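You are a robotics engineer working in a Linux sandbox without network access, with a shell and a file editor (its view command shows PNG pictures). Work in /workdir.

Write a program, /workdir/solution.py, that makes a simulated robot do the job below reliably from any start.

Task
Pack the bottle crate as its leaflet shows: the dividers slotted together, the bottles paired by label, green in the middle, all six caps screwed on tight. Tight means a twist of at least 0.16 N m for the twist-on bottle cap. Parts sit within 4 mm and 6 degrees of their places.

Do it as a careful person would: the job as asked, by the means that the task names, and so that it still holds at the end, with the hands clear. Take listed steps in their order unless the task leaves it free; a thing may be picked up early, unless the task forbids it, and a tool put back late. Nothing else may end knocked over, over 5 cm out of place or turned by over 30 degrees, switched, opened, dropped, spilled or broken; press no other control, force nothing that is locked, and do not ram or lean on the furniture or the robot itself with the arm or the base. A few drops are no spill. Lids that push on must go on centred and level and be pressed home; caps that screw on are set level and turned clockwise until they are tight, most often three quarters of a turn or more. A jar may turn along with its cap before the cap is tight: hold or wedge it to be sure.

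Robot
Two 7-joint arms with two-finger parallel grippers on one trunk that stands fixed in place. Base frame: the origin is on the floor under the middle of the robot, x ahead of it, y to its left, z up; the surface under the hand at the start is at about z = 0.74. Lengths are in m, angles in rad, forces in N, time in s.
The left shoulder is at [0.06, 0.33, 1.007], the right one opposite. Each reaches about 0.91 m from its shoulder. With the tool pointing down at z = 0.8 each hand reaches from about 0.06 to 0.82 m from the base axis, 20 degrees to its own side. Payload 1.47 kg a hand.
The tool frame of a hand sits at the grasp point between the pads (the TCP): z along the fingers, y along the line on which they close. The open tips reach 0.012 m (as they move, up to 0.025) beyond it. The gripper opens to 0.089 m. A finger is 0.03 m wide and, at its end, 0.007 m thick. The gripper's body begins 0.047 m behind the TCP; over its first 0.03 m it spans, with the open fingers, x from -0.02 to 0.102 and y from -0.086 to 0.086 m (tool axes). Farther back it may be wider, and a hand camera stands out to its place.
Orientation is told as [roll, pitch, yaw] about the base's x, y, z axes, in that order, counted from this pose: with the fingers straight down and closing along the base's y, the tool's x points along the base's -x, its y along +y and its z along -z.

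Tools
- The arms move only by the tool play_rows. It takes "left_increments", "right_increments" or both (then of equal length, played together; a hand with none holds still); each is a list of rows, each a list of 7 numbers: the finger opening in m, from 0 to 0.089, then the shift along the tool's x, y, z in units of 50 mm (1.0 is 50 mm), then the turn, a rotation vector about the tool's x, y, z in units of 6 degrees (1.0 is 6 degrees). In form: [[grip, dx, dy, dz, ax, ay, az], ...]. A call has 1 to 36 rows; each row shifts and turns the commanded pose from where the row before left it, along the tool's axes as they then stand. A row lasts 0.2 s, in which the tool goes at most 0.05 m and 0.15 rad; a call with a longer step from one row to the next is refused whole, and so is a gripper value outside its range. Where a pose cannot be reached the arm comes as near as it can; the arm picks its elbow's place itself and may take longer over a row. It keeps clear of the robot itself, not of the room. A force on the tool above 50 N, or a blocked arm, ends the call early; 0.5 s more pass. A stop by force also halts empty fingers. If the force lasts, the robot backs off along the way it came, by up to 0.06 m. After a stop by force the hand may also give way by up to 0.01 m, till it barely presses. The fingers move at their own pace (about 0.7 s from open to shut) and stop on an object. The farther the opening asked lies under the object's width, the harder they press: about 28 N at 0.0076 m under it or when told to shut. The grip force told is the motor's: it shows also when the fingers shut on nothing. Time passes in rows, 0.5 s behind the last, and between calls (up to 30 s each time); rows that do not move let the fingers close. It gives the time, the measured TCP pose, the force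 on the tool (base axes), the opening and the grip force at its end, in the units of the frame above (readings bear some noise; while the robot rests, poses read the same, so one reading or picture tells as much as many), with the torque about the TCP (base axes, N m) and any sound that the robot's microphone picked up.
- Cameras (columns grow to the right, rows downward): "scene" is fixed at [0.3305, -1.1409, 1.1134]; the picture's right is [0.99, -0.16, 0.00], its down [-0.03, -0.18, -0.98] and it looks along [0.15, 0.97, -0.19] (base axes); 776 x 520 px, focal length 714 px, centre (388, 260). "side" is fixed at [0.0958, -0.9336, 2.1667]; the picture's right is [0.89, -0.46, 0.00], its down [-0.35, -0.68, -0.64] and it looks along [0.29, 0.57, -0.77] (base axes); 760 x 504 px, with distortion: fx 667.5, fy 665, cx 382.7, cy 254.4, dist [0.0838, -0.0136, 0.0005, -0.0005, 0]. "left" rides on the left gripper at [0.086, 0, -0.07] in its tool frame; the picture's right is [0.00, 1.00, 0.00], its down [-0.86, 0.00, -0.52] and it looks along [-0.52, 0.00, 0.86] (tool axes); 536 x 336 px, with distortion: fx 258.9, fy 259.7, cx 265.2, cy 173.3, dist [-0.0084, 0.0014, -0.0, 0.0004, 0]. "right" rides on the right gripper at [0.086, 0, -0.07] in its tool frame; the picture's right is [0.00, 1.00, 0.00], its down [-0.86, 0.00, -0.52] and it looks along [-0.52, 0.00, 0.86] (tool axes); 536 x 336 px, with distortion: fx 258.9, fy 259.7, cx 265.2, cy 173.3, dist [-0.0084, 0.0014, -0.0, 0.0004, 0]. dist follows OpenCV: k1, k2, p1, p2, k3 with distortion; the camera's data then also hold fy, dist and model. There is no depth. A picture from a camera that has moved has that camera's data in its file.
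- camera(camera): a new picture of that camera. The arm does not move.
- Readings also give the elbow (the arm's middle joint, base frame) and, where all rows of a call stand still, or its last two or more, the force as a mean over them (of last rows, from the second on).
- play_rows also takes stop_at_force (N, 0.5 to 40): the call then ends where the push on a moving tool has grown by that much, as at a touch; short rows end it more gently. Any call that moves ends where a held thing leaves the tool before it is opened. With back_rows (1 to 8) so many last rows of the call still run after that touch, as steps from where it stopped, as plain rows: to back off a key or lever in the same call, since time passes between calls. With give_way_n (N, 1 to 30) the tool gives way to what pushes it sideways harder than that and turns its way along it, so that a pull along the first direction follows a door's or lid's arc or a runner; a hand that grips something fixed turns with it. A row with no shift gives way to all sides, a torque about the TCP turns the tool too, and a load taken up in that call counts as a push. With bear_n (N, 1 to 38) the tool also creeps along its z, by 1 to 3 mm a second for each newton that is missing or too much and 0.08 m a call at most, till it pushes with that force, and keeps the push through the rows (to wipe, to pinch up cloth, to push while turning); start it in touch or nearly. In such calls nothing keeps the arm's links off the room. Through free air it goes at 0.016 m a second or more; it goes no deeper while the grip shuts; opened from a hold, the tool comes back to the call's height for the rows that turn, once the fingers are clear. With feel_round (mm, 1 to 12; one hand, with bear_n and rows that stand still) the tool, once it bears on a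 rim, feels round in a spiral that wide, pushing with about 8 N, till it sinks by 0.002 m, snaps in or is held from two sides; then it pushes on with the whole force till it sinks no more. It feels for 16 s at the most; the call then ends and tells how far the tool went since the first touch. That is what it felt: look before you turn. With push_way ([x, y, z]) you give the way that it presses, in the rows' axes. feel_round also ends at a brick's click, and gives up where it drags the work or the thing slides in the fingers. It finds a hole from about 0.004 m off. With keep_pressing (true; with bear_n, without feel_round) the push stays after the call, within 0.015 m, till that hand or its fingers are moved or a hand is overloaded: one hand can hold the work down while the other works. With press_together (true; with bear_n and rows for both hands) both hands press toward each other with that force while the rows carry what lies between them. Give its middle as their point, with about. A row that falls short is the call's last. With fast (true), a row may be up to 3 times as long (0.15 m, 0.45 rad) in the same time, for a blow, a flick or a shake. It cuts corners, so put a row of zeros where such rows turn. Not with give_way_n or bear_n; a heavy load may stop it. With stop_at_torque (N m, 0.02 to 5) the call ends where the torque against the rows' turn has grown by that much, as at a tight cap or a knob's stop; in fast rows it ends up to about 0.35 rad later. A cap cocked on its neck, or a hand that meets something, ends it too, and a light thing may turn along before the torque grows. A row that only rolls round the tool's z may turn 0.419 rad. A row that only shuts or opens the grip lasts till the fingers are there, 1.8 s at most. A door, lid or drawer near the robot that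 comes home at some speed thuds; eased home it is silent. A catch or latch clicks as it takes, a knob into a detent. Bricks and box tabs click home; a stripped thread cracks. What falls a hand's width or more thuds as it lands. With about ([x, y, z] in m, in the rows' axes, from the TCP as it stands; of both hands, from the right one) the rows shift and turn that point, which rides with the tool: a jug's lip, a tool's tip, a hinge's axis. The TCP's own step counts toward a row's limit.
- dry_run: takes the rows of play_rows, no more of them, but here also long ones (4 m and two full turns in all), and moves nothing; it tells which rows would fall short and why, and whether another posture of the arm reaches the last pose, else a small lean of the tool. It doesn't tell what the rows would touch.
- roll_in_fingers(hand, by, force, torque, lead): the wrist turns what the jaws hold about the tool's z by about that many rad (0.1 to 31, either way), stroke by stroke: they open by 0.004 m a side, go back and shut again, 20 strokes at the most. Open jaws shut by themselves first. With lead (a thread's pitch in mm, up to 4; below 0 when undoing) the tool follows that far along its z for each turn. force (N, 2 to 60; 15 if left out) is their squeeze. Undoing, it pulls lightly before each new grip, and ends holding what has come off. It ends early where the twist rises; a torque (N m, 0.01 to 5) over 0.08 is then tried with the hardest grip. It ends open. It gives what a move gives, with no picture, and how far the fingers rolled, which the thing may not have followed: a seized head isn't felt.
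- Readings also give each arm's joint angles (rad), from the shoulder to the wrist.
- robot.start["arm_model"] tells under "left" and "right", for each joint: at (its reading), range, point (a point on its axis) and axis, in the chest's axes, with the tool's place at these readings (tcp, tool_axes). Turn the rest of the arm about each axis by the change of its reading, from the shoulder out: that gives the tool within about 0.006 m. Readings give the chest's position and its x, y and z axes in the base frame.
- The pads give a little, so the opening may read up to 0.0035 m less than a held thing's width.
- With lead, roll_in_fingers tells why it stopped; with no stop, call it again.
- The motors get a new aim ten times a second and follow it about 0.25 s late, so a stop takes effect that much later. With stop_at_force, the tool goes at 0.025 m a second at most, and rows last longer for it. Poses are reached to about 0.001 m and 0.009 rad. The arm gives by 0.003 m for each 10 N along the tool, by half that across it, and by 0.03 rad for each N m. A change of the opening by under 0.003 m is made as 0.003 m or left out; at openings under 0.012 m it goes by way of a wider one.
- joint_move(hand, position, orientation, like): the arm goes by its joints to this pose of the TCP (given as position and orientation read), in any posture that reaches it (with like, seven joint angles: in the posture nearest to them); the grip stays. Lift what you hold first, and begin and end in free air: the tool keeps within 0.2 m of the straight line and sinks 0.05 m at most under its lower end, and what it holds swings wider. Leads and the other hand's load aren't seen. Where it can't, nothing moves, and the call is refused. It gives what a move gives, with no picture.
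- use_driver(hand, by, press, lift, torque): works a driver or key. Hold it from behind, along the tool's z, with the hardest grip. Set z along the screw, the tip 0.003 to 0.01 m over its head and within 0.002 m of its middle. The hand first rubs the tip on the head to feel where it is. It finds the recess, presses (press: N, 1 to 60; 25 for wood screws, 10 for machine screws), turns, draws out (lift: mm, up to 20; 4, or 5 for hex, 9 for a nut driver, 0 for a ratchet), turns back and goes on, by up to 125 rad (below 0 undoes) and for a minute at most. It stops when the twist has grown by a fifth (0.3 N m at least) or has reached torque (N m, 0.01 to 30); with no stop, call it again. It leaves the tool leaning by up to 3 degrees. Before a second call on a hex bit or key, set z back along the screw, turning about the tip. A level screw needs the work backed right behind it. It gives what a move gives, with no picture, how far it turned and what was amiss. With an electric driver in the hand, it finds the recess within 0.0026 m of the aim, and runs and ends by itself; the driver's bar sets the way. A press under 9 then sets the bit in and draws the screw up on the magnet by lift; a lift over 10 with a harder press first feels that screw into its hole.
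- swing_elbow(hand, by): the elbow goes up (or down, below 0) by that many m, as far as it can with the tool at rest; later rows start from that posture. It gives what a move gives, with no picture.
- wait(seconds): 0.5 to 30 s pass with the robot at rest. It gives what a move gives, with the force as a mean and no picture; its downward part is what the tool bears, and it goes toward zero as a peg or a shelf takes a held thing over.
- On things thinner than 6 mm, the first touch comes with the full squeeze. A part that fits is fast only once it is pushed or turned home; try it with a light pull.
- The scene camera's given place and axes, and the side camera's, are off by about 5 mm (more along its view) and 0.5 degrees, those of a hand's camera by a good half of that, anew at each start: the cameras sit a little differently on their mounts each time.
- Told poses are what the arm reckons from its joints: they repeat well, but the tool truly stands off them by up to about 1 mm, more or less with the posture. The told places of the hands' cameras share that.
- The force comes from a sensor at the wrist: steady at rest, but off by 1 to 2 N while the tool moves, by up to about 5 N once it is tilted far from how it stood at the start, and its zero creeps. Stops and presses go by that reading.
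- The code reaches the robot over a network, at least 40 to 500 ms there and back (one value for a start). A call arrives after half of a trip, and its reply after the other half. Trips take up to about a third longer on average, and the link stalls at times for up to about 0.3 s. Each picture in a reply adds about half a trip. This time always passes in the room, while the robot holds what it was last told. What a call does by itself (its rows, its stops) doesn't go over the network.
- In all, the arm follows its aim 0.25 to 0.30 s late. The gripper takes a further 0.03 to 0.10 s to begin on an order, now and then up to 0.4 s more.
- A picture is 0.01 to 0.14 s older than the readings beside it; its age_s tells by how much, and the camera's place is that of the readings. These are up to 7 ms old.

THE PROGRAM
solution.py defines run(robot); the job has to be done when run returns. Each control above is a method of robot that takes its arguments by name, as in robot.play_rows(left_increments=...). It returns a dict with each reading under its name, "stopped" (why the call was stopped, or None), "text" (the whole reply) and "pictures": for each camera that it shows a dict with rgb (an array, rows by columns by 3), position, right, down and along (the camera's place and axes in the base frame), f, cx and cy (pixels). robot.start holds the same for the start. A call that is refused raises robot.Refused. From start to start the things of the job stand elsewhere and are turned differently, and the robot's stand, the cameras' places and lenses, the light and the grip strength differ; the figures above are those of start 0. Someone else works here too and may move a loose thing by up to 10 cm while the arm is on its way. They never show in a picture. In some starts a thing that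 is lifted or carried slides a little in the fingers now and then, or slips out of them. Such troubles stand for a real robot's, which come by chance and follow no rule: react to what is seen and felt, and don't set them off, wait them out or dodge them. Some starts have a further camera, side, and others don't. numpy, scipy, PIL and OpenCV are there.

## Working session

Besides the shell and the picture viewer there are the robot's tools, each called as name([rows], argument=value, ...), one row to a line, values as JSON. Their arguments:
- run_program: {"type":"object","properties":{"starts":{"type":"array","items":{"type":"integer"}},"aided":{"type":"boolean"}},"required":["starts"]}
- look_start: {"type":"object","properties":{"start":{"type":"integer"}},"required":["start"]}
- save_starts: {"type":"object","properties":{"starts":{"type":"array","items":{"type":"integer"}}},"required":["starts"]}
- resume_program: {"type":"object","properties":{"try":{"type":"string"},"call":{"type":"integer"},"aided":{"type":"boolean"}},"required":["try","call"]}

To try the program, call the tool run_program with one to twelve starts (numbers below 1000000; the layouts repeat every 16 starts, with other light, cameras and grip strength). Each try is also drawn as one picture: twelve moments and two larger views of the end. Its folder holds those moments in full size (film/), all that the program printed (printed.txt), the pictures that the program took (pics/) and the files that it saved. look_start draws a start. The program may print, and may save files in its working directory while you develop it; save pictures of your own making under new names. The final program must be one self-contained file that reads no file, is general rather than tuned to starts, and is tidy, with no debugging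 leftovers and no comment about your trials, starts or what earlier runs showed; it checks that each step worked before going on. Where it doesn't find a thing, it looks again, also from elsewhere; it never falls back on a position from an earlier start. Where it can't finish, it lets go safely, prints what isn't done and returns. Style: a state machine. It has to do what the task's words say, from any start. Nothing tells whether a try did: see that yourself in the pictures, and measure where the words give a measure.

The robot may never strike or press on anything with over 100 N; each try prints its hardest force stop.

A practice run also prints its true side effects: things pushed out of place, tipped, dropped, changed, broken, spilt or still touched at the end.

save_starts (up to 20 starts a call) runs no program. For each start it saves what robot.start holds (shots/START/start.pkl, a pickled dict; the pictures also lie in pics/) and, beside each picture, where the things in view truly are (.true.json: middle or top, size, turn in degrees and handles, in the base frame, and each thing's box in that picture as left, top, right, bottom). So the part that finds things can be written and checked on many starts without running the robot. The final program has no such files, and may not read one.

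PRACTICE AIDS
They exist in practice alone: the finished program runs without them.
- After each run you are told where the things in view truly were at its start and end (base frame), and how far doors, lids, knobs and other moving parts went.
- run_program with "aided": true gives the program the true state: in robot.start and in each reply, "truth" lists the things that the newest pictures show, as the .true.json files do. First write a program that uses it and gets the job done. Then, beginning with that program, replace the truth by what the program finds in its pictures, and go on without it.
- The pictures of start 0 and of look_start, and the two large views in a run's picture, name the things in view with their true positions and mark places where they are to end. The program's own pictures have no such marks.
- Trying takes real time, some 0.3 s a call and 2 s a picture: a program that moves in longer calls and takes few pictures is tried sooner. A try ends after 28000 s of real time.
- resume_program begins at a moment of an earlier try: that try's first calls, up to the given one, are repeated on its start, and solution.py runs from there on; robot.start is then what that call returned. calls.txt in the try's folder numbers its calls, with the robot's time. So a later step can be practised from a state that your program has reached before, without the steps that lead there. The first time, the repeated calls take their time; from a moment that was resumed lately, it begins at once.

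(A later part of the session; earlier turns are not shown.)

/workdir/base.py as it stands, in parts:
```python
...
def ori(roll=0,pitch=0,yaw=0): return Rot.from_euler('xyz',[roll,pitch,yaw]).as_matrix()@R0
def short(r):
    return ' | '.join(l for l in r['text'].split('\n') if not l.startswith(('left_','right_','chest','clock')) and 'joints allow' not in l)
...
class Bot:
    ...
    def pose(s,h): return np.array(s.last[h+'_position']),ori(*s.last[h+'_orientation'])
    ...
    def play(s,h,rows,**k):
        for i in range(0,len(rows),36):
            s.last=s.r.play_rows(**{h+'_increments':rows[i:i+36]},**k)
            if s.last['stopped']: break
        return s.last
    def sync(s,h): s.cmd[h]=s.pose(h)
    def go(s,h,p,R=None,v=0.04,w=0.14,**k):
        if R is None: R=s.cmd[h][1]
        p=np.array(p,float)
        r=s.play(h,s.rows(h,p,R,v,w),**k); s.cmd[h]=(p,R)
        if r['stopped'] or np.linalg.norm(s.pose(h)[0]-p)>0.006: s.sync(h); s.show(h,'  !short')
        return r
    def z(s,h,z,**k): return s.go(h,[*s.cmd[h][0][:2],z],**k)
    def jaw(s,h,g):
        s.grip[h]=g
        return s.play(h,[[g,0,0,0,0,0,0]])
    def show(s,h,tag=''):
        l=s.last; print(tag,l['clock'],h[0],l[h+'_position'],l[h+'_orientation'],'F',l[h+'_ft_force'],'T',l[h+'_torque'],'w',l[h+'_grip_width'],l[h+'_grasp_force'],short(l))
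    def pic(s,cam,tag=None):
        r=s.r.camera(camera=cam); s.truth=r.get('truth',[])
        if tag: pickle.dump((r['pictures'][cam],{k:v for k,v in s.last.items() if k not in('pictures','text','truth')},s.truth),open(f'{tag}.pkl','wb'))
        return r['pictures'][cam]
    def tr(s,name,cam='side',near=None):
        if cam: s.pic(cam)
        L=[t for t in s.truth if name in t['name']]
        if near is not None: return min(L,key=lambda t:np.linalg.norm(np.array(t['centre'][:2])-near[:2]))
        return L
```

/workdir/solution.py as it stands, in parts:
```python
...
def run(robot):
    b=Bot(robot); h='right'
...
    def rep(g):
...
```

resume_program(try="004_start4", call=72, aided=true)

```text
start 4: the program ran to its end; ended at 228 s after 101 calls; force stops 0; side effects: none; picture: runs/005_start4/film.png
truly, at the start (base frame, m): bottle crate middle [0.537, 0.0, 0.777], turned -96.0 degrees; long divider middle [0.645, -0.298, 0.779], turned -88.0 degrees; short divider middle [0.561, -0.301, 0.779], turned -88.0 degrees; short divider middle [0.603, -0.299, 0.779], turned -88.0 degrees; ripe mango bottle middle [0.627, 0.187, 0.814], turned -64.0 degrees; ripe mango bottle middle [0.432, 0.377, 0.814], turned 8.0 degrees; green mango bottle middle [0.367, 0.13, 0.814], turned -2.0 degrees; green mango bottle middle [0.741, 0.326, 0.814], turned 8.0 degrees; mango milk bottle middle [0.545, 0.287, 0.814], turned -176.0 degrees; mango milk bottle middle [0.465, 0.164, 0.814], turned -155.0 degrees; twist-on bottle cap middle [0.361, -0.024, 0.748], turned 110.0 degrees; twist-on bottle cap middle [0.376, -0.249, 0.748], turned -18.0 degrees; twist-on bottle cap middle [0.355, -0.361, 0.748], turned -68.0 degrees; twist-on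 bottle cap middle [0.563, -0.177, 0.748], turned 1.0 degrees; twist-on bottle cap middle [0.487, -0.245, 0.748], turned -21.0 degrees; twist-on bottle cap middle [0.42, -0.365, 0.748], turned -172.0 degrees
truly, at the end (base frame, m): bottle crate middle [0.471, -0.029, 0.777], turned -90.0 degrees; long divider middle [0.471, -0.029, 0.779], turned -90.0 degrees; short divider middle [0.471, -0.06, 0.779], turned 0.0 degrees; short divider middle [0.47, 0.002, 0.779], turned 0.0 degrees; ripe mango bottle middle [0.503, -0.092, 0.822], turned -64.0 degrees; ripe mango bottle middle [0.441, -0.092, 0.822], turned 8.0 degrees; green mango bottle middle [0.503, -0.029, 0.822], turned -2.0 degrees; green mango bottle middle [0.44, -0.028, 0.822], turned 8.0 degrees; mango milk bottle middle [0.44, 0.033, 0.822], turned -176.0 degrees; mango milk bottle middle [0.503, 0.034, 0.822], turned -155.0 degrees; twist-on bottle cap middle [0.361, -0.024, 0.748], turned 110.0 degrees; twist-on bottle cap middle [0.376, -0.249, 0.748], turned -18.0 degrees; twist-on bottle cap middle [0.355, -0.361, 0.748], turned -68.0 degrees; twist-on bottle cap middle [0.563, -0.177, 0.748], turned 1.0 degrees; twist-on bottle cap middle [0.487, -0.245, 0.748], turned -21.0 degrees; twist-on bottle cap middle [0.42, -0.365, 0.748], turned -172.0 degrees
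 F [0.0, -0.5, -0.2] T [0.06, 0.0, -0.01] w 0.0328 27.9 
lift 168.0 l [0.7402, 0.3263, 0.9] [-0.002, 0.0, 0.298] F [0.0, 0.1, -3.6] T [-0.03, -0.01, -0.01] w 0.0328 28.2 
{'name': 'green mango bottle', 'centre': [0.44, -0.029, 0.896], 'size': [0.054, 0.054, 0.148], 'yaw': 8.0, 'tilt': 0, 'foot_top_z': [0.822, 0.97]}
  !short 180.9 l [0.4389, -0.0281, 0.8962] [0.0, -0.002, 0.298] F [-0.3, 0.2, -2.3] T [0.05, 0.0, 0.0] w 0.0328 28.3 stopped in row 2 (left hand): the force on the tool changed by as much as was asked; the commanded pose now lies on the row's line, as far along as the tool got
{'name': 'green mango bottle', 'centre': [0.44, -0.028, 0.822], 'size': [0.054, 0.054, 0.148], 'yaw': 8.0, 'tilt': 0, 'foot_top_z': [0.748, 0.896]}
grip 191.2 l [0.4643, 0.1641, 0.8881] [-0.003, -0.002, 0.298] F [0.0, 0.3, 0.1] T [-0.04, 0.01, -0.01] w 0.0331 27.9 
lift 192.2 l [0.4653, 0.1635, 0.9006] [0.002, 0.004, 0.298] F [0.1, -0.3, -3.6] T [0.02, 0.0, 0.01] w 0.0331 28.1 
{'name': 'mango milk bottle', 'centre': [0.503, 0.034, 0.895], 'size': [0.054, 0.054, 0.148], 'yaw': -155.0, 'tilt': 0, 'foot_top_z': [0.821, 0.969]}
  !short 201.2 l [0.5029, 0.0336, 0.8964] [0.002, 0.004, 0.298] F [-0.4, 0.2, -2.5] T [-0.01, 0.0, 0.0] w 0.0331 27.6 stopped in row 2 (left hand): the force on the tool changed by as much as was asked; the commanded pose now lies on the row's line, as far along as the tool got
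{'name': 'mango milk bottle', 'centre': [0.503, 0.034, 0.822], 'size': [0.054, 0.054, 0.148], 'yaw': -155.0, 'tilt': 0, 'foot_top_z': [0.748, 0.896]}
grip 211.7 l [0.544, 0.2866, 0.8883] [0.0, 0.0, 0.3] F [0.7, -0.9, 0.2] T [-0.01, -0.02, -0.02] w 0.0328 27.9 
lift 212.8 l [0.5446, 0.2863, 0.9008] [0.0, 0.002, 0.3] F [-0.2, -0.2, -4.0] T [0.03, 0.0, -0.01] w 0.0328 27.4 
{'name': 'mango milk bottle', 'centre': [0.439, 0.033, 0.896], 'size': [0.054, 0.054, 0.148], 'yaw': -176.0, 'tilt': 0, 'foot_top_z': [0.822, 0.97]}
  !short 222.6 l [0.4397, 0.033, 0.8961] [0.002, 0.002, 0.302] F [-0.5, 0.4, -2.3] T [0.0, 0.02, 0.01] w 0.0328 28.1 stopped in row 2 (left hand): the force on the tool changed by as much as was asked; the commanded pose now lies on the row's line, as far along as the tool got
{'name': 'mango milk bottle', 'centre': [0.44, 0.033, 0.822], 'size': [0.054, 0.054, 0.148], 'yaw': -176.0, 'tilt': 0, 'foot_top_z': [0.748, 0.896]}
{'name': 'bottle crate', 'centre': [0.471, -0.029, 0.777], 'size': [0.202, 0.139, 0.075], 'yaw': -90.0, 'tilt': 0, 'foot_top_z': [0.74, 0.815]}
```

View /workdir/pics/b.png

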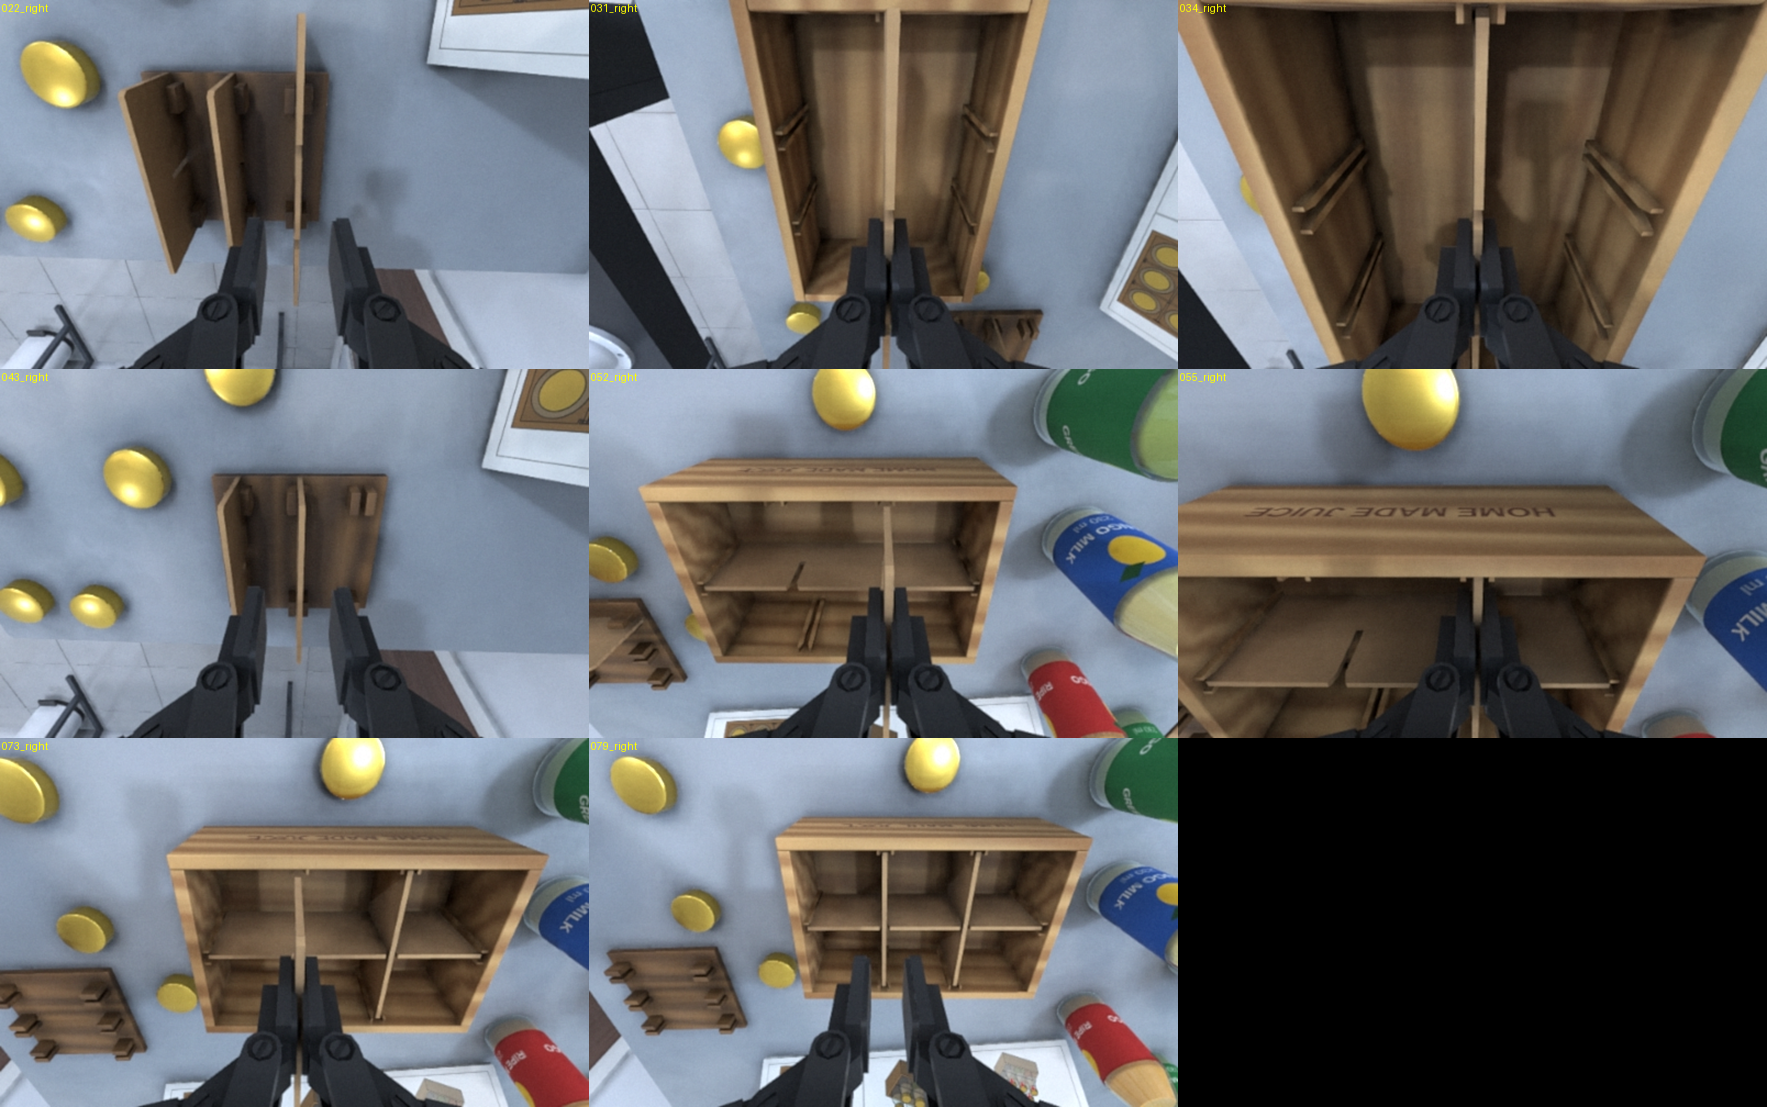

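```bash
cd /workdir; tail -2 runs/005_start4/calls.txt
cat base.py > solution.py; cat >> solution.py <<'E'
def run(robot):
    b=Bot(robot); h='right'
    def fetch(near,cell,yaw=0.0):
        d=np.array(near); b.grip[h]=0.06; R=ori(0,0,yaw)
        b.z(h,0.95); b.go(h,[*d,0.95],R); b.z(h,0.83); t=b.tr('cap',h,near=d); d=np.array(t['centre'][:2])
        b.go(h,[*d,0.80]); b.z(h,0.768,stop_at_force=5); b.jaw(h,0); b.show(h,'grip'); b.z(h,0.95)
        g=np.array(cell); b.go(h,[*g,0.95]); t=b.tr('mango',h,near=g); print(t); g=np.array(t['centre'][:2]); print(b.tr('cap',None,near=g))
        b.go(h,[*g,0.93]); b.z(h,0.90,stop_at_force=4,v=0.003); rep(g); return g
    def rep(g):
        t=b.tr('cap','scene',near=g); s=b.tr('mango',None,near=g); print('   cap',{k:v for k,v in t.items() if k not in('name','size')},'bottle',s['centre'],s['yaw'],s['tilt'])
    g=fetch((.487,-.245),(.441,-.092))
    for i in range(12):
        b.play(h,[[0,0,0,0,0,0,2]]*3,bear_n=10 if i<2 else 25,stop_at_torque=0.25); b.show(h,'turn'); rep(g)
        if b.last['stopped'] or b.last["right joints allow a turn about the tool's z of"][0]<0.65: break
    b.sync(h); b.jaw(h,0.05); b.z(h,0.95); rep(g)
    b.play(h,[[0.05,0,0,0,0,0,-3]]*(2*i+2)); b.sync(h)
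    g=fetch((.376,-.249),(.503,-.092))
    b.last=robot.roll_in_fingers(hand=h,by=10,force=30,torque=0.25,lead=3); b.show(h,'roll'); rep(g)
    b.sync(h); b.jaw(h,0.05); b.z(h,0.95); rep(g)
E
```

```text
172 227.4 s play_rows
173 227.5 s camera
```

resume_program(try="005_start4", call=173, aided=true)

```text
start 4: the program ran to its end; ended at 311 s after 51 calls; force stops 0; side effects: none; picture: runs/006_start4/film.png
truly, at the start (base frame, m): bottle crate middle [0.537, 0.0, 0.777], turned -96.0 degrees; long divider middle [0.645, -0.298, 0.779], turned -88.0 degrees; short divider middle [0.561, -0.301, 0.779], turned -88.0 degrees; short divider middle [0.603, -0.299, 0.779], turned -88.0 degrees; ripe mango bottle middle [0.627, 0.187, 0.814], turned -64.0 degrees; ripe mango bottle middle [0.432, 0.377, 0.814], turned 8.0 degrees; green mango bottle middle [0.367, 0.13, 0.814], turned -2.0 degrees; green mango bottle middle [0.741, 0.326, 0.814], turned 8.0 degrees; mango milk bottle middle [0.545, 0.287, 0.814], turned -176.0 degrees; mango milk bottle middle [0.465, 0.164, 0.814], turned -155.0 degrees; twist-on bottle cap middle [0.361, -0.024, 0.748], turned 110.0 degrees; twist-on bottle cap middle [0.376, -0.249, 0.748], turned -18.0 degrees; twist-on bottle cap middle [0.355, -0.361, 0.748], turned -68.0 degrees; twist-on bottle cap middle [0.563, -0.177, 0.748], turned 1.0 degrees; twist-on bottle cap middle [0.487, -0.245, 0.748], turned -21.0 degrees; twist-on bottle cap middle [0.42, -0.365, 0.748], turned -172.0 degrees
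truly, at the end (base frame, m): bottle crate middle [0.471, -0.029, 0.777], turned -90.0 degrees; long divider middle [0.472, -0.028, 0.779], turned -90.0 degrees; short divider middle [0.472, -0.06, 0.779], turned 0.0 degrees; short divider middle [0.472, 0.002, 0.779], turned 0.0 degrees; ripe mango bottle middle [0.503, -0.092, 0.822], turned -120.0 degrees; ripe mango bottle middle [0.443, -0.088, 0.822], turned -57.0 degrees; green mango bottle middle [0.503, -0.029, 0.822], turned -2.0 degrees; green mango bottle middle [0.44, -0.028, 0.822], turned 8.0 degrees; mango milk bottle middle [0.44, 0.033, 0.822], turned -176.0 degrees; mango milk bottle middle [0.503, 0.034, 0.822], turned -155.0 degrees; twist-on bottle cap middle [0.361, -0.024, 0.748], turned 110.0 degrees; twist-on bottle cap middle [0.503, -0.092, 0.892], turned 130.0 degrees; twist-on bottle cap middle [0.355, -0.361, 0.748], turned -68.0 degrees; twist-on bottle cap middle [0.563, -0.177, 0.748], turned 1.0 degrees; twist-on bottle cap middle [0.443, -0.088, 0.891], turned 92.0 degrees; twist-on bottle cap middle [0.42, -0.365, 0.748], turned -172.0 degrees
.4441, -0.0878, 0.9063] [-0.009, 0.014, -3.135] F [-3.7, 1.4, 22.4] T [-0.11, -0.05, 0.17] w 0.0398 27.4 
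   cap {'centre': [0.444, -0.088, 0.892], 'yaw': 155.0, 'tilt': 1, 'foot_top_z': [0.883, 0.9]} bottle [0.442, -0.087, 0.822] -4.0 1
turn 251.1 r [0.4442, -0.0875, 0.8977] [-0.01, 0.004, 2.52] F [-2.5, 2.5, 20.7] T [-0.19, -0.04, 0.25] w 0.0394 26.2 
   cap {'centre': [0.444, -0.087, 0.891], 'yaw': 136.0, 'tilt': 0, 'foot_top_z': [0.883, 0.899]} bottle [0.444, -0.087, 0.822] -14.0 0
turn 252.5 r [0.4439, -0.0892, 0.8908] [-0.012, -0.008, 1.894] F [-1.9, 1.7, 17.2] T [-0.16, 0.06, 0.15] w 0.0398 26.2 
   cap {'centre': [0.443, -0.087, 0.891], 'yaw': 111.0, 'tilt': 0, 'foot_top_z': [0.883, 0.899]} bottle [0.443, -0.087, 0.822] -38.0 0
turn 254.1 r [0.4431, -0.0897, 0.8884] [0.0, -0.007, 1.438] F [-1.4, -0.4, 0.9] T [-0.15, -0.03, 0.0] w 0.0394 26.4 stopped in row 3 (right hand): the torque grew by the amount asked; the commanded pose is now the measured one
   cap {'centre': [0.443, -0.087, 0.891], 'yaw': 92.0, 'tilt': 0, 'foot_top_z': [0.883, 0.899]} bottle [0.443, -0.088, 0.822] -57.0 0
   cap {'centre': [0.443, -0.088, 0.891], 'yaw': 92.0, 'tilt': 0, 'foot_top_z': [0.883, 0.899]} bottle [0.443, -0.088, 0.822] -57.0 0
grip 269.0 r [0.3759, -0.2491, 0.7673] [-0.002, -0.002, -0.005] F [-0.2, 0.8, 0.4] T [-0.12, -0.04, 0.0] w 0.0402 27.6 
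{'name': 'ripe mango bottle', 'centre': [0.503, -0.092, 0.822], 'size': [0.054, 0.054, 0.148], 'yaw': -64.0, 'tilt': 0, 'foot_top_z': [0.748, 0.896]}
{'name': 'twist-on bottle cap', 'centre': [0.504, -0.094, 0.932], 'size': [0.04, 0.04, 0.016], 'yaw': -18.0, 'tilt': 0, 'foot_top_z': [0.924, 0.94]}
  !short 277.3 r [0.5032, -0.0921, 0.9123] [-0.002, -0.002, -0.005] F [-0.4, 0.6, 1.0] T [-0.11, -0.04, 0.0] w 0.0402 28.0 stopped in row 8 (right hand): the force on the tool changed by as much as was asked; the commanded pose now lies on the row's line, as far along as the tool got
   cap {'centre': [0.504, -0.092, 0.893], 'yaw': -18.0, 'tilt': 0, 'foot_top_z': [0.885, 0.901]} bottle [0.504, -0.092, 0.822] -64.0 0
roll 309.1 r [0.5034, -0.0924, 0.9112] [-0.001, 0.005, 2.555] F [-0.5, 0.6, 0.5] T [-0.09, -0.08, 0.0] w 0.0601 0.1 fingers rolled: 10.001 | strokes: 4
   cap {'centre': [0.503, -0.092, 0.892], 'yaw': 130.0, 'tilt': 0, 'foot_top_z': [0.884, 0.9]} bottle [0.503, -0.092, 0.822] -120.0 0
   cap {'centre': [0.503, -0.092, 0.892], 'yaw': 130.0, 'tilt': 0, 'foot_top_z': [0.884, 0.9]} bottle [0.503, -0.092, 0.822] -120.0 0
```

```bash
cd /workdir; head -c 3200 runs/006*/printed.txt; ls runs/006*/pics/*right.png
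```

```text
grip 235.7 r [0.487, -0.2443, 0.7681] [-0.002, 0.0, -0.004] F [-0.3, 0.6, 0.5] T [-0.09, -0.05, -0.01] w 0.0402 27.4 
{'name': 'ripe mango bottle', 'centre': [0.441, -0.092, 0.822], 'size': [0.054, 0.054, 0.148], 'yaw': 8.0, 'tilt': 0, 'foot_top_z': [0.748, 0.896]}
{'name': 'twist-on bottle cap', 'centre': [0.441, -0.092, 0.93], 'size': [0.04, 0.04, 0.016], 'yaw': -21.0, 'tilt': 0, 'foot_top_z': [0.922, 0.938]}
  !short 242.2 r [0.4413, -0.0916, 0.9135] [0.0, 0.0, 0.002] F [-1.0, 0.4, 1.0] T [-0.08, -0.12, 0.0] w 0.0398 27.8 stopped in row 8 (right hand): the force on the tool changed by as much as was asked; the commanded pose now lies on the row's line, as far along as the tool got
   cap {'centre': [0.442, -0.092, 0.894], 'yaw': -23.0, 'tilt': 1, 'foot_top_z': [0.885, 0.902]} bottle [0.441, -0.092, 0.822] 8.0 1
turn 243.7 r [0.4419, -0.0909, 0.9126] [0.002, -0.002, -0.628] F [-2.8, -0.1, 9.2] T [-0.19, 0.06, 0.02] w 0.0398 28.1 
   cap {'centre': [0.442, -0.091, 0.893], 'yaw': -59.0, 'tilt': 1, 'foot_top_z': [0.885, 0.902]} bottle [0.441, -0.091, 0.822] 5.0 1
turn 245.1 r [0.442, -0.0908, 0.9121] [0.002, 0.002, -1.255] F [-2.2, 0.1, 8.9] T [-0.14, 0.14, 0.02] w 0.0402 28.3 
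   cap {'centre': [0.442, -0.091, 0.893], 'yaw': -95.0, 'tilt': 1, 'foot_top_z': [0.884, 0.901]} bottle [0.441, -0.091, 0.822] 4.0 1
turn 246.5 r [0.4431, -0.0897, 0.9086] [0.002, 0.009, -1.883] F [-4.6, 0.2, 19.5] T [-0.09, 0.21, 0.03] w 0.0402 27.4 
   cap {'centre': [0.443, -0.09, 0.892], 'yaw': -133.0, 'tilt': 1, 'foot_top_z': [0.884, 0.901]} bottle [0.442, -0.09, 0.822] 4.0 1
turn 247.9 r [0.4442, -0.0888, 0.9074] [-0.002, 0.016, -2.511] F [-4.8, 0.7, 23.8] T [-0.03, 0.06, 0.03] w 0.0398 27.1 
   cap {'centre': [0.444, -0.089, 0.892], 'yaw': -170.0, 'tilt': 2, 'foot_top_z': [0.883, 0.901]} bottle [0.442, -0.09, 0.822] 4.0 2
turn 249.3 r [0.4441, -0.0878, 0.9063] [-0.009, 0.014, -3.135] F [-3.7, 1.4, 22.4] T [-0.11, -0.05, 0.17] w 0.0398 27.4 
   cap {'centre': [0.444, -0.088, 0.892], 'yaw': 155.0, 'tilt': 1, 'foot_top_z': [0.883, 0.9]} bottle [0.442, -0.087, 0.822] -4.0 1
turn 251.1 r [0.4442, -0.0875, 0.8977] [-0.01, 0.004, 2.52] F [-2.5, 2.5, 20.7] T [-0.19, -0.04, 0.25] w 0.0394 26.2 
   cap {'centre': [0.444, -0.087, 0.891], 'yaw': 136.0, 'tilt': 0, 'foot_top_z': [0.883, 0.899]} bottle [0.444, -0.087, 0.822] -14.0 0
turn 252.5 r [0.4439, -0.0892, 0.8908] [-0.012, -0.008, 1.894] F [-1.9, 1.7, 17.2] T [-0.16, 0.06, 0.15] w 0.0398 26.2 
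   cap {'centre': [0.443, -0.087, 0.891], 'yaw': 111.0, 'tilt': 0, 'foot_top_z': [0.883, 0.899]} bottle [0.443, -0.087, 0.822] -38.0 0
turn 254.1 r [0.4431, -0.0897, 0.8884] [0.0, -0.007, 1.438] F [-1.4, -0.4, 0.9] T [-0.15, -0.03, 0.0] w 0.0394 26.4 stopped in row 3 (right hand): the torque grew by the amount asked; the commanded pose is now the measured one
   cap {'centre': [0.443, -0.087, 0.891], 'yaw': 92.0, 'tilt': 0, 'foot_top_z': [0.883, 0.899]} bottle [0.443, -0.088, 0.822] -57.0 0
   cap {'centre': [0.443, -0.088, 0.891], 'yaw': 92.0, 'tilt': 0, 'foot_top_z': [0.883, 0.899]} bottle [0.443, -0.088, 0.822] -57.0 0
grip 269.0 r [0.3759, -0.2491, 0.7673] [-0.002, -0.002, -0.005] F [-0.2, 0.8, 0.4] T [-0.12, -0.04, 0.0] w 0.04runs/006_start4/pics/211_right.png
runs/006_start4/pics/217_right.png
runs/006_start4/pics/245_right.png
runs/006_start4/pics/252_right.png
```

```bash
cd /workdir; tail -1 runs/006_start4/calls.txt
cat base.py > solution.py; cat >> solution.py <<'E'
def run(robot):
    b=Bot(robot); h='right'
    def rep(g):
        t=b.tr('cap',h,near=g); s=b.tr('mango',None,near=g); print('   cap',t['centre'],t['yaw'],'bottle',s['centre'],s['yaw'],s['tilt'],'rel',(t['yaw']-s['yaw'])%360)
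    b.play(h,[[0.05,0,0,0,0,0,-3]]*10); b.sync(h)
    g=np.array([.503,-.092])
    b.jaw(h,0.02); b.go(h,[*g,0.94],ori(0,0,-0.3)); b.z(h,0.91,stop_at_force=4,v=0.003); rep(g)
    b.play(h,[[0.02,0,0,0,0,0,0]]*4,bear_n=36,keep_pressing=True); b.show(h,'press')
    for i in range(8):
        b.play(h,[[0.02,0,0,0,0,0,0.5]]*3,bear_n=36,keep_pressing=True); b.show(h,'turn'); rep(g)
    b.pic('scene')
    b.sync(h); b.z(h,0.95); b.show(h); rep(g)
E
```

```text
224 311.2 s camera
```

resume_program(try="006_start4", call=224, aided=true)

```text
start 4: the program ran to its end; ended at 309 s after 25 calls; force stops 0; side effects: none; picture: runs/007_start4/film.png
truly, at the start (base frame, m): bottle crate middle [0.537, 0.0, 0.777], turned -96.0 degrees; long divider middle [0.645, -0.298, 0.779], turned -88.0 degrees; short divider middle [0.561, -0.301, 0.779], turned -88.0 degrees; short divider middle [0.603, -0.299, 0.779], turned -88.0 degrees; ripe mango bottle middle [0.627, 0.187, 0.814], turned -64.0 degrees; ripe mango bottle middle [0.432, 0.377, 0.814], turned 8.0 degrees; green mango bottle middle [0.367, 0.13, 0.814], turned -2.0 degrees; green mango bottle middle [0.741, 0.326, 0.814], turned 8.0 degrees; mango milk bottle middle [0.545, 0.287, 0.814], turned -176.0 degrees; mango milk bottle middle [0.465, 0.164, 0.814], turned -155.0 degrees; twist-on bottle cap middle [0.361, -0.024, 0.748], turned 110.0 degrees; twist-on bottle cap middle [0.376, -0.249, 0.748], turned -18.0 degrees; twist-on bottle cap middle [0.355, -0.361, 0.748], turned -68.0 degrees; twist-on bottle cap middle [0.563, -0.177, 0.748], turned 1.0 degrees; twist-on bottle cap middle [0.487, -0.245, 0.748], turned -21.0 degrees; twist-on bottle cap middle [0.42,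 -0.365, 0.748], turned -172.0 degrees
truly, at the end (base frame, m): bottle crate middle [0.472, -0.028, 0.777], turned -90.0 degrees; long divider middle [0.472, -0.028, 0.779], turned -90.0 degrees; short divider middle [0.473, -0.059, 0.779], turned 0.0 degrees; short divider middle [0.472, 0.003, 0.779], turned 0.0 degrees; ripe mango bottle middle [0.5, -0.087, 0.822], turned -80.0 degrees; ripe mango bottle middle [0.443, -0.087, 0.822], turned -68.0 degrees; green mango bottle middle [0.504, -0.028, 0.822], turned -2.0 degrees; green mango bottle middle [0.441, -0.027, 0.822], turned 8.0 degrees; mango milk bottle middle [0.441, 0.034, 0.822], turned -176.0 degrees; mango milk bottle middle [0.503, 0.035, 0.822], turned -155.0 degrees; twist-on bottle cap middle [0.361, -0.024, 0.748], turned 110.0 degrees; twist-on bottle cap middle [0.384, -0.241, 0.748], turned -28.0 degrees; twist-on bottle cap middle [0.355, -0.361, 0.748], turned -68.0 degrees; twist-on bottle cap middle [0.563, -0.177, 0.748], turned 1.0 degrees; twist-on bottle cap middle [0.443, -0.087, 0.891], turned 80.0 degrees; twist-on bottle cap middle [0.42, -0.365, 0.748], turned -172.0 degrees
 pose now lies on the row's line, as far along as the tool got
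   cap [0.443, -0.088, 0.891] 80.0 bottle [0.503, -0.092, 0.822] -64.0 0 rel 144.0
press 294.3 r [0.502, -0.0921, 0.9213] [0.004, -0.012, -0.298] F [-5.6, -4.4, 35.4] T [-0.34, 0.34, -0.08] w 0.0172 4.9 
turn 295.8 r [0.5021, -0.0916, 0.9213] [0.001, 0.0, -0.434] F [-0.9, 0.4, 2.2] T [-0.1, -0.04, 0.0] w 0.0195 0.0 stopped in row 3 (right hand): the held thing left the tool; the commanded pose is now the measured one
   cap [0.443, -0.088, 0.891] 80.0 bottle [0.503, -0.091, 0.822] -68.0 0 rel 148.0
turn 297.1 r [0.5038, -0.0924, 0.9214] [0.007, -0.002, -0.59] F [-2.0, -4.9, 30.7] T [-0.46, 0.16, 0.14] w 0.0207 3.2 
   cap [0.443, -0.088, 0.891] 80.0 bottle [0.503, -0.091, 0.822] -68.0 0 rel 148.0
turn 299.0 r [0.502, -0.0915, 0.9211] [0.005, 0.002, -0.745] F [-5.6, -3.3, 34.8] T [-0.39, 0.25, 0.04] w 0.0175 0.1 
   cap [0.443, -0.088, 0.891] 80.0 bottle [0.501, -0.089, 0.822] -75.0 0 rel 155.0
turn 300.0 r [0.5017, -0.0925, 0.9216] [0.004, 0.002, -0.747] F [-0.1, 0.6, 0.8] T [-0.11, -0.01, -0.01] w 0.0199 0.1 stopped in row 1 (right hand): the held thing left the tool; the commanded pose is now the measured one
   cap [0.443, -0.088, 0.891] 80.0 bottle [0.501, -0.089, 0.822] -75.0 0 rel 155.0
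turn 301.9 r [0.5027, -0.0927, 0.9212] [0.014, 0.007, -0.902] F [-4.3, -5.2, 32.0] T [-0.29, 0.16, 0.03] w 0.0195 8.7 
   cap [0.443, -0.088, 0.891] 80.0 bottle [0.502, -0.087, 0.822] -75.0 2 rel 155.0
turn 303.4 r [0.5018, -0.093, 0.9216] [0.016, 0.012, -1.014] F [-0.9, 0.8, 2.3] T [-0.14, 0.02, 0.0] w 0.0203 1.1 stopped in row 3 (right hand): the held thing left the tool; the commanded pose is now the measured one
   cap [0.443, -0.088, 0.891] 80.0 bottle [0.5, -0.087, 0.822] -79.0 0 rel 159.0
turn 305.3 r [0.5032, -0.0947, 0.9212] [0.019, 0.022, -1.171] F [-3.6, -5.9, 30.6] T [-0.34, 0.28, 0.01] w 0.0215 6.6 
   cap [0.443, -0.087, 0.891] 80.0 bottle [0.502, -0.086, 0.822] -77.0 1 rel 157.0
turn 307.2 r [0.5024, -0.0944, 0.9212] [0.016, 0.025, -1.325] F [-5.6, -7.0, 35.4] T [-0.27, 0.41, -0.04] w 0.0218 5.1 
   cap [0.444, -0.087, 0.891] 80.0 bottle [0.501, -0.086, 0.822] -80.0 1 rel 160.0
  !short 308.8 r [0.5025, -0.0926, 0.9296] [0.012, 0.018, -1.328] F [-0.4, 0.9, 0.6] T [-0.13, -0.06, -0.01] w 0.0199 0.0 
 308.8 r [0.5025, -0.0926, 0.9296] [0.012, 0.018, -1.328] F [-0.4, 0.9, 0.6] T [-0.13, -0.06, -0.01] w 0.0199 0.0 
   cap [0.443, -0.087, 0.891] 80.0 bottle [0.5, -0.087, 0.822] -80.0 0 rel 160.0
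```

```bash
cd /workdir
cat base.py > solution.py; cat >> solution.py <<'E'
def run(robot):
    b=Bot(robot); h='right'
    def fetch(near,cell,yaw=0.0):
        d=np.array(near); b.grip[h]=0.06; R=ori(0,0,yaw)
        b.z(h,0.95); b.go(h,[*d,0.95],R); b.z(h,0.83); t=b.tr('cap',h,near=d); d=np.array(t['centre'][:2])
        b.go(h,[*d,0.80]); b.z(h,0.768,stop_at_force=5); b.jaw(h,0); b.z(h,0.95)
        g=np.array(cell); b.go(h,[*g,0.95]); t=b.tr('mango',h,near=g); g=np.array(t['centre'][:2])
        b.go(h,[*g,0.93]); b.z(h,0.90,stop_at_force=4,v=0.003); rep(g); return g
    def rep(g):
        t=b.tr('cap',h,near=g); s=b.tr('mango',None,near=g); print('   cap',t['centre'],t['yaw'],'bottle',s['centre'],s['yaw'],s['tilt'],'rel',(t['yaw']-s['yaw'])%360)
        return np.array(t['centre'][:2])
    g=fetch((.487,-.245),(.441,-.092))
    b.play(h,[[0,0,0,0,0,0,3]]*12,bear_n=6); b.show(h,'run down'); rep(g)
    b.sync(h); b.jaw(h,0.05); b.z(h,0.94); g=rep(g)
    b.jaw(h,0.02); b.go(h,[*g,0.94]); b.z(h,0.91,stop_at_force=4,v=0.003)
    b.play(h,[[0.02,0,0,0,0,0,0]]*4,bear_n=36,keep_pressing=True); b.show(h,'press')
    for i in range(7):
        b.play(h,[[0.02,0,0,0,0,0,0.5]]*3,bear_n=36,keep_pressing=True); b.show(h,'turn'); rep(g)
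    b.sync(h); b.z(h,0.95); b.show(h); rep(g)
    b.play(h,[[0.02,0,0,0,0,0,-3]]*14); b.sync(h)
    g=fetch((.376,-.249),(.503,-.092))
    b.play(h,[[0,0,0,0,0,0,3]]*10,bear_n=6); b.show(h,'run down'); rep(g); b.sync(h)
    p=b.cmd[h][0]
    b.go(h,p+[0.012,0.012,0],stop_at_force=8,v=0.002); b.show(h,'wedge'); rep(g)
    for i in range(6):
        b.play(h,[[0.0,0,0,0,0,0,0.5]]*3); b.show(h,'turn'); rep(g)
E
```

```text
(no output)
```

resume_program(try="005_start4", call=173, aided=true)

```text
start 4: the program ran to its end; ended at 297 s after 68 calls; force stops 0; side effects: bc cap2 is still touched; picture: runs/008_start4/film.png
truly, at the start (base frame, m): bottle crate middle [0.537, 0.0, 0.777], turned -96.0 degrees; long divider middle [0.645, -0.298, 0.779], turned -88.0 degrees; short divider middle [0.561, -0.301, 0.779], turned -88.0 degrees; short divider middle [0.603, -0.299, 0.779], turned -88.0 degrees; ripe mango bottle middle [0.627, 0.187, 0.814], turned -64.0 degrees; ripe mango bottle middle [0.432, 0.377, 0.814], turned 8.0 degrees; green mango bottle middle [0.367, 0.13, 0.814], turned -2.0 degrees; green mango bottle middle [0.741, 0.326, 0.814], turned 8.0 degrees; mango milk bottle middle [0.545, 0.287, 0.814], turned -176.0 degrees; mango milk bottle middle [0.465, 0.164, 0.814], turned -155.0 degrees; twist-on bottle cap middle [0.361, -0.024, 0.748], turned 110.0 degrees; twist-on bottle cap middle [0.376, -0.249, 0.748], turned -18.0 degrees; twist-on bottle cap middle [0.355, -0.361, 0.748], turned -68.0 degrees; twist-on bottle cap middle [0.563, -0.177, 0.748], turned 1.0 degrees; twist-on bottle cap middle [0.487, -0.245, 0.748], turned -21.0 degrees; twist-on bottle cap middle [0.42, -0.365, 0.748], turned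 -172.0 degrees
truly, at the end (base frame, m): bottle crate middle [0.472, -0.028, 0.777], turned -90.0 degrees; long divider middle [0.472, -0.027, 0.779], turned -90.0 degrees; short divider middle [0.472, -0.058, 0.779], turned 0.0 degrees; short divider middle [0.472, 0.004, 0.779], turned 0.0 degrees; ripe mango bottle middle [0.507, -0.085, 0.824], turned -120.0 degrees; ripe mango bottle middle [0.443, -0.087, 0.822], turned -63.0 degrees; green mango bottle middle [0.504, -0.028, 0.822], turned -2.0 degrees; green mango bottle middle [0.441, -0.027, 0.822], turned 8.0 degrees; mango milk bottle middle [0.441, 0.034, 0.822], turned -176.0 degrees; mango milk bottle middle [0.503, 0.035, 0.822], turned -155.0 degrees; twist-on bottle cap middle [0.361, -0.024, 0.748], turned 110.0 degrees; twist-on bottle cap middle [0.515, -0.083, 0.893], turned 111.0 degrees; twist-on bottle cap middle [0.355, -0.361, 0.748], turned -68.0 degrees; twist-on bottle cap middle [0.563, -0.177, 0.748], turned 1.0 degrees; twist-on bottle cap middle [0.443, -0.087, 0.891], turned 101.0 degrees; twist-on bottle cap middle [0.42, -0.365, 0.748], turned -172.0 degrees
165.0
turn 263.4 r [0.4538, -0.0865, 0.9252] [-0.028, -0.007, 1.885] F [-1.2, 0.0, 3.5] T [-0.16, 0.0, 0.0] w 0.0148 0.3 stopped in row 1 (right hand): the held thing left the tool; the commanded pose is now the measured one
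   cap [0.444, -0.087, 0.892] 101.0 bottle [0.443, -0.087, 0.822] -63.0 1 rel 164.0
 264.3 r [0.4533, -0.0871, 0.9488] [-0.031, -0.011, 1.883] F [-0.2, 0.7, 0.6] T [-0.1, -0.03, 0.0] w 0.0199 0.1 
   cap [0.443, -0.087, 0.891] 101.0 bottle [0.443, -0.087, 0.822] -63.0 0 rel 164.0
  !short 283.3 r [0.5038, -0.0935, 0.9139] [-0.005, 0.001, -0.003] F [-0.5, 0.2, 1.0] T [-0.11, -0.08, -0.01] w 0.0402 28.4 stopped in row 8 (right hand): the force on the tool changed by as much as was asked; the commanded pose now lies on the row's line, as far along as the tool got
   cap [0.505, -0.094, 0.893] -19.0 bottle [0.505, -0.094, 0.822] -64.0 0 rel 45.0
run down 286.1 r [0.5046, -0.0925, 0.9122] [0.005, -0.002, 3.131] F [-1.0, -0.1, 4.9] T [-0.13, -0.07, 0.02] w 0.0402 27.9 
   cap [0.503, -0.093, 0.892] 161.0 bottle [0.503, -0.093, 0.822] -86.0 1 rel 247.0
wedge 288.7 r [0.5156, -0.0815, 0.9131] [0.012, -0.004, 3.131] F [-3.8, -2.1, 8.0] T [-0.42, 0.06, -0.03] w 0.0402 27.4 
   cap [0.514, -0.082, 0.893] 160.0 bottle [0.507, -0.086, 0.824] -94.0 7 rel 254.0
turn 290.1 r [0.5167, -0.0823, 0.913] [0.012, 0.002, 2.974] F [-2.5, -3.1, 7.6] T [-0.5, 0.02, 0.05] w 0.0402 28.0 
   cap [0.515, -0.083, 0.893] 151.0 bottle [0.507, -0.085, 0.824] -98.0 7 rel 249.0
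turn 291.4 r [0.5169, -0.0835, 0.9128] [0.012, 0.005, 2.817] F [-2.8, -4.5, 8.2] T [-0.48, 0.07, 0.14] w 0.0406 27.5 
   cap [0.515, -0.084, 0.893] 142.0 bottle [0.507, -0.085, 0.824] -101.0 7 rel 243.0
turn 292.8 r [0.5162, -0.084, 0.9128] [0.018, 0.003, 2.66] F [-1.9, -5.1, 8.1] T [-0.54, 0.06, 0.19] w 0.0406 27.8 
   cap [0.515, -0.084, 0.893] 133.0 bottle [0.507, -0.085, 0.824] -103.0 6 rel 236.0
turn 294.2 r [0.5159, -0.0838, 0.9124] [0.012, 0.009, 2.506] F [-3.9, -5.4, 8.8] T [-0.56, 0.18, 0.28] w 0.0406 28.6 
   cap [0.515, -0.083, 0.893] 126.0 bottle [0.507, -0.085, 0.824] -105.0 7 rel 231.0
turn 295.6 r [0.5159, -0.0839, 0.9121] [0.017, 0.001, 2.349] F [-4.5, -5.1, 7.7] T [-0.5, 0.25, 0.24] w 0.0406 27.7 
   cap [0.514, -0.083, 0.893] 118.0 bottle [0.507, -0.085, 0.824] -112.0 6 rel 230.0
turn 297.0 r [0.5158, -0.0838, 0.9119] [0.016, 0.002, 2.195] F [-3.1, -4.9, 7.4] T [-0.43, 0.25, 0.11] w 0.0406 27.8 
   cap [0.515, -0.083, 0.893] 111.0 bottle [0.507, -0.085, 0.824] -120.0 6 rel 231.0
```

```bash
cd /workdir; head -c 1500 runs/008*/printed.txt
```

```text
  !short 242.2 r [0.4413, -0.0916, 0.9135] [0.0, 0.0, 0.002] F [-1.0, 0.4, 1.0] T [-0.08, -0.12, 0.0] w 0.0398 27.8 stopped in row 8 (right hand): the force on the tool changed by as much as was asked; the commanded pose now lies on the row's line, as far along as the tool got
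   cap [0.442, -0.092, 0.894] -23.0 bottle [0.441, -0.092, 0.822] 8.0 1 rel 329.0
run down 245.4 r [0.4422, -0.0922, 0.9115] [-0.004, 0.002, 2.512] F [-0.7, -0.4, 5.9] T [-0.17, -0.02, 0.05] w 0.0398 28.4 
   cap [0.442, -0.092, 0.891] 121.0 bottle [0.442, -0.092, 0.822] -52.0 0 rel 173.0
   cap [0.442, -0.093, 0.892] 121.0 bottle [0.442, -0.093, 0.822] -52.0 0 rel 173.0
  !short 251.8 r [0.4413, -0.0927, 0.9246] [-0.003, 0.002, 2.517] F [-0.5, 0.6, 1.0] T [-0.11, -0.05, 0.0] w 0.0199 0.7 stopped in row 6 (right hand): the force on the tool changed by as much as was asked; the commanded pose now lies on the row's line, as far along as the tool got
press 253.9 r [0.4439, -0.0905, 0.9246] [-0.007, 0.004, 2.515] F [-8.4, -4.4, 36.0] T [-0.48, 0.45, -0.06] w 0.0215 6.5 
turn 255.8 r [0.4439, -0.0893, 0.9248] [-0.014, 0.002, 2.359] F [-7.3, -2.3, 34.2] T [-0.21, 0.5, -0.03] w 0.0191 1.3 
   cap [0.446, -0.089, 0.892] 112.0 bottle [0.444, -0.089, 0.822] -56.0 2 rel 168.0
turn 256.7 r [0.4442, -0.0893, 0.9251] [-0.009, -0.005, 2.355] F [-0.9, 0.0, 1.6] T [-0.07, -0.04, -0.02] w 0.0199 0.9 stopped in row 1 (right hand): the held thing left the tool; the commanded pose is now the measured one
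   cap [0.442, -0.0
```

```bash
cd /workdir
cat base.py > solution.py; cat >> solution.py <<'E'
def run(robot):
    b=Bot(robot); h='right'
    def fetch(near,cell,yaw=0.0):
        d=np.array(near); b.grip[h]=0.06; R=ori(0,0,yaw)
        b.z(h,0.95); b.go(h,[*d,0.95],R); b.z(h,0.83); t=b.tr('cap',h,near=d); d=np.array(t['centre'][:2])
        b.go(h,[*d,0.80]); b.z(h,0.767,stop_at_force=5); b.jaw(h,0); b.z(h,0.95)
        g=np.array(cell); b.go(h,[*g,0.95]); t=b.tr('mango',h,near=g); g=np.array(t['centre'][:2])
        b.go(h,[*g,0.93]); b.f0=np.array(b.last[h+'_ft_force']); b.t0=np.array(b.last[h+'_torque']); b.z(h,0.90,stop_at_force=4,v=0.003); b.rel0=None; rep(g,'set'); return g
    def rep(g,tag=''):
        t=b.tr('cap',h,near=g); s=b.tr('mango',None,near=g); rel=t['yaw']-s['yaw']
        if b.rel0 is None: b.rel0=rel
        p,R=b.pose(h); T=np.array(b.last[h+'_torque'])-b.t0
        print(tag,'F',np.round(b.last[h+'_ft_force']-b.f0,1),'T',np.round(T,2),'twist %.2f'%(-T@R[:,2]),'lean %.1f'%np.degrees(np.arccos(-R[2,2])),s['centre'],s['yaw'],s['tilt'],'rel',(b.rel0-rel)%360,short(b.last)[:60])
    for cap,cell,d in (((.487,-.245),(.4395,-.092),(-1,0)),((.376,-.249),(.5025,-.092),(.707,-.707)),((.563,-.177),(.5025,-.029),(1,0))):
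        g=fetch(cap,cell)
        b.play(h,[[0,0,0,0,0,0,3]]*10,bear_n=5); rep(g,'run'); b.sync(h)
        yaw=b.last[h+'_orientation'][2]
        p=np.array([*cell,b.cmd[h][0][2]+0.001]); R=ori(0,0,yaw); b.go(h,p,R); rep(g,'mid')
        d=np.array([*d,0]); piv=np.array([*cell,0.78])+0.027*d
        Q=Rot.from_rotvec(np.cross([0,0,1],d)*np.radians(11)).as_matrix()
        b.go(h,piv+Q@(p-piv)+[0,0,0.001],Q@R,stop_at_force=5,v=0.0015); rep(g,'wedge')
        for i in range(7):
            b.play(h,[[0.0,0,0,0,0,0,0.5]]*3+[[0.0]*7]*3); rep(g)
        b.sync(h); b.go(h,p,ori(0,0,b.last[h+'_orientation'][2]),v=0.004); rep(g,'back')
        b.jaw(h,0.05); b.z(h,0.95); rep(g,'off')
        b.play(h,[[0.05,0,0,0,0,0,-3]]*13); b.sync(h)
E
```

```text
(no output)
```

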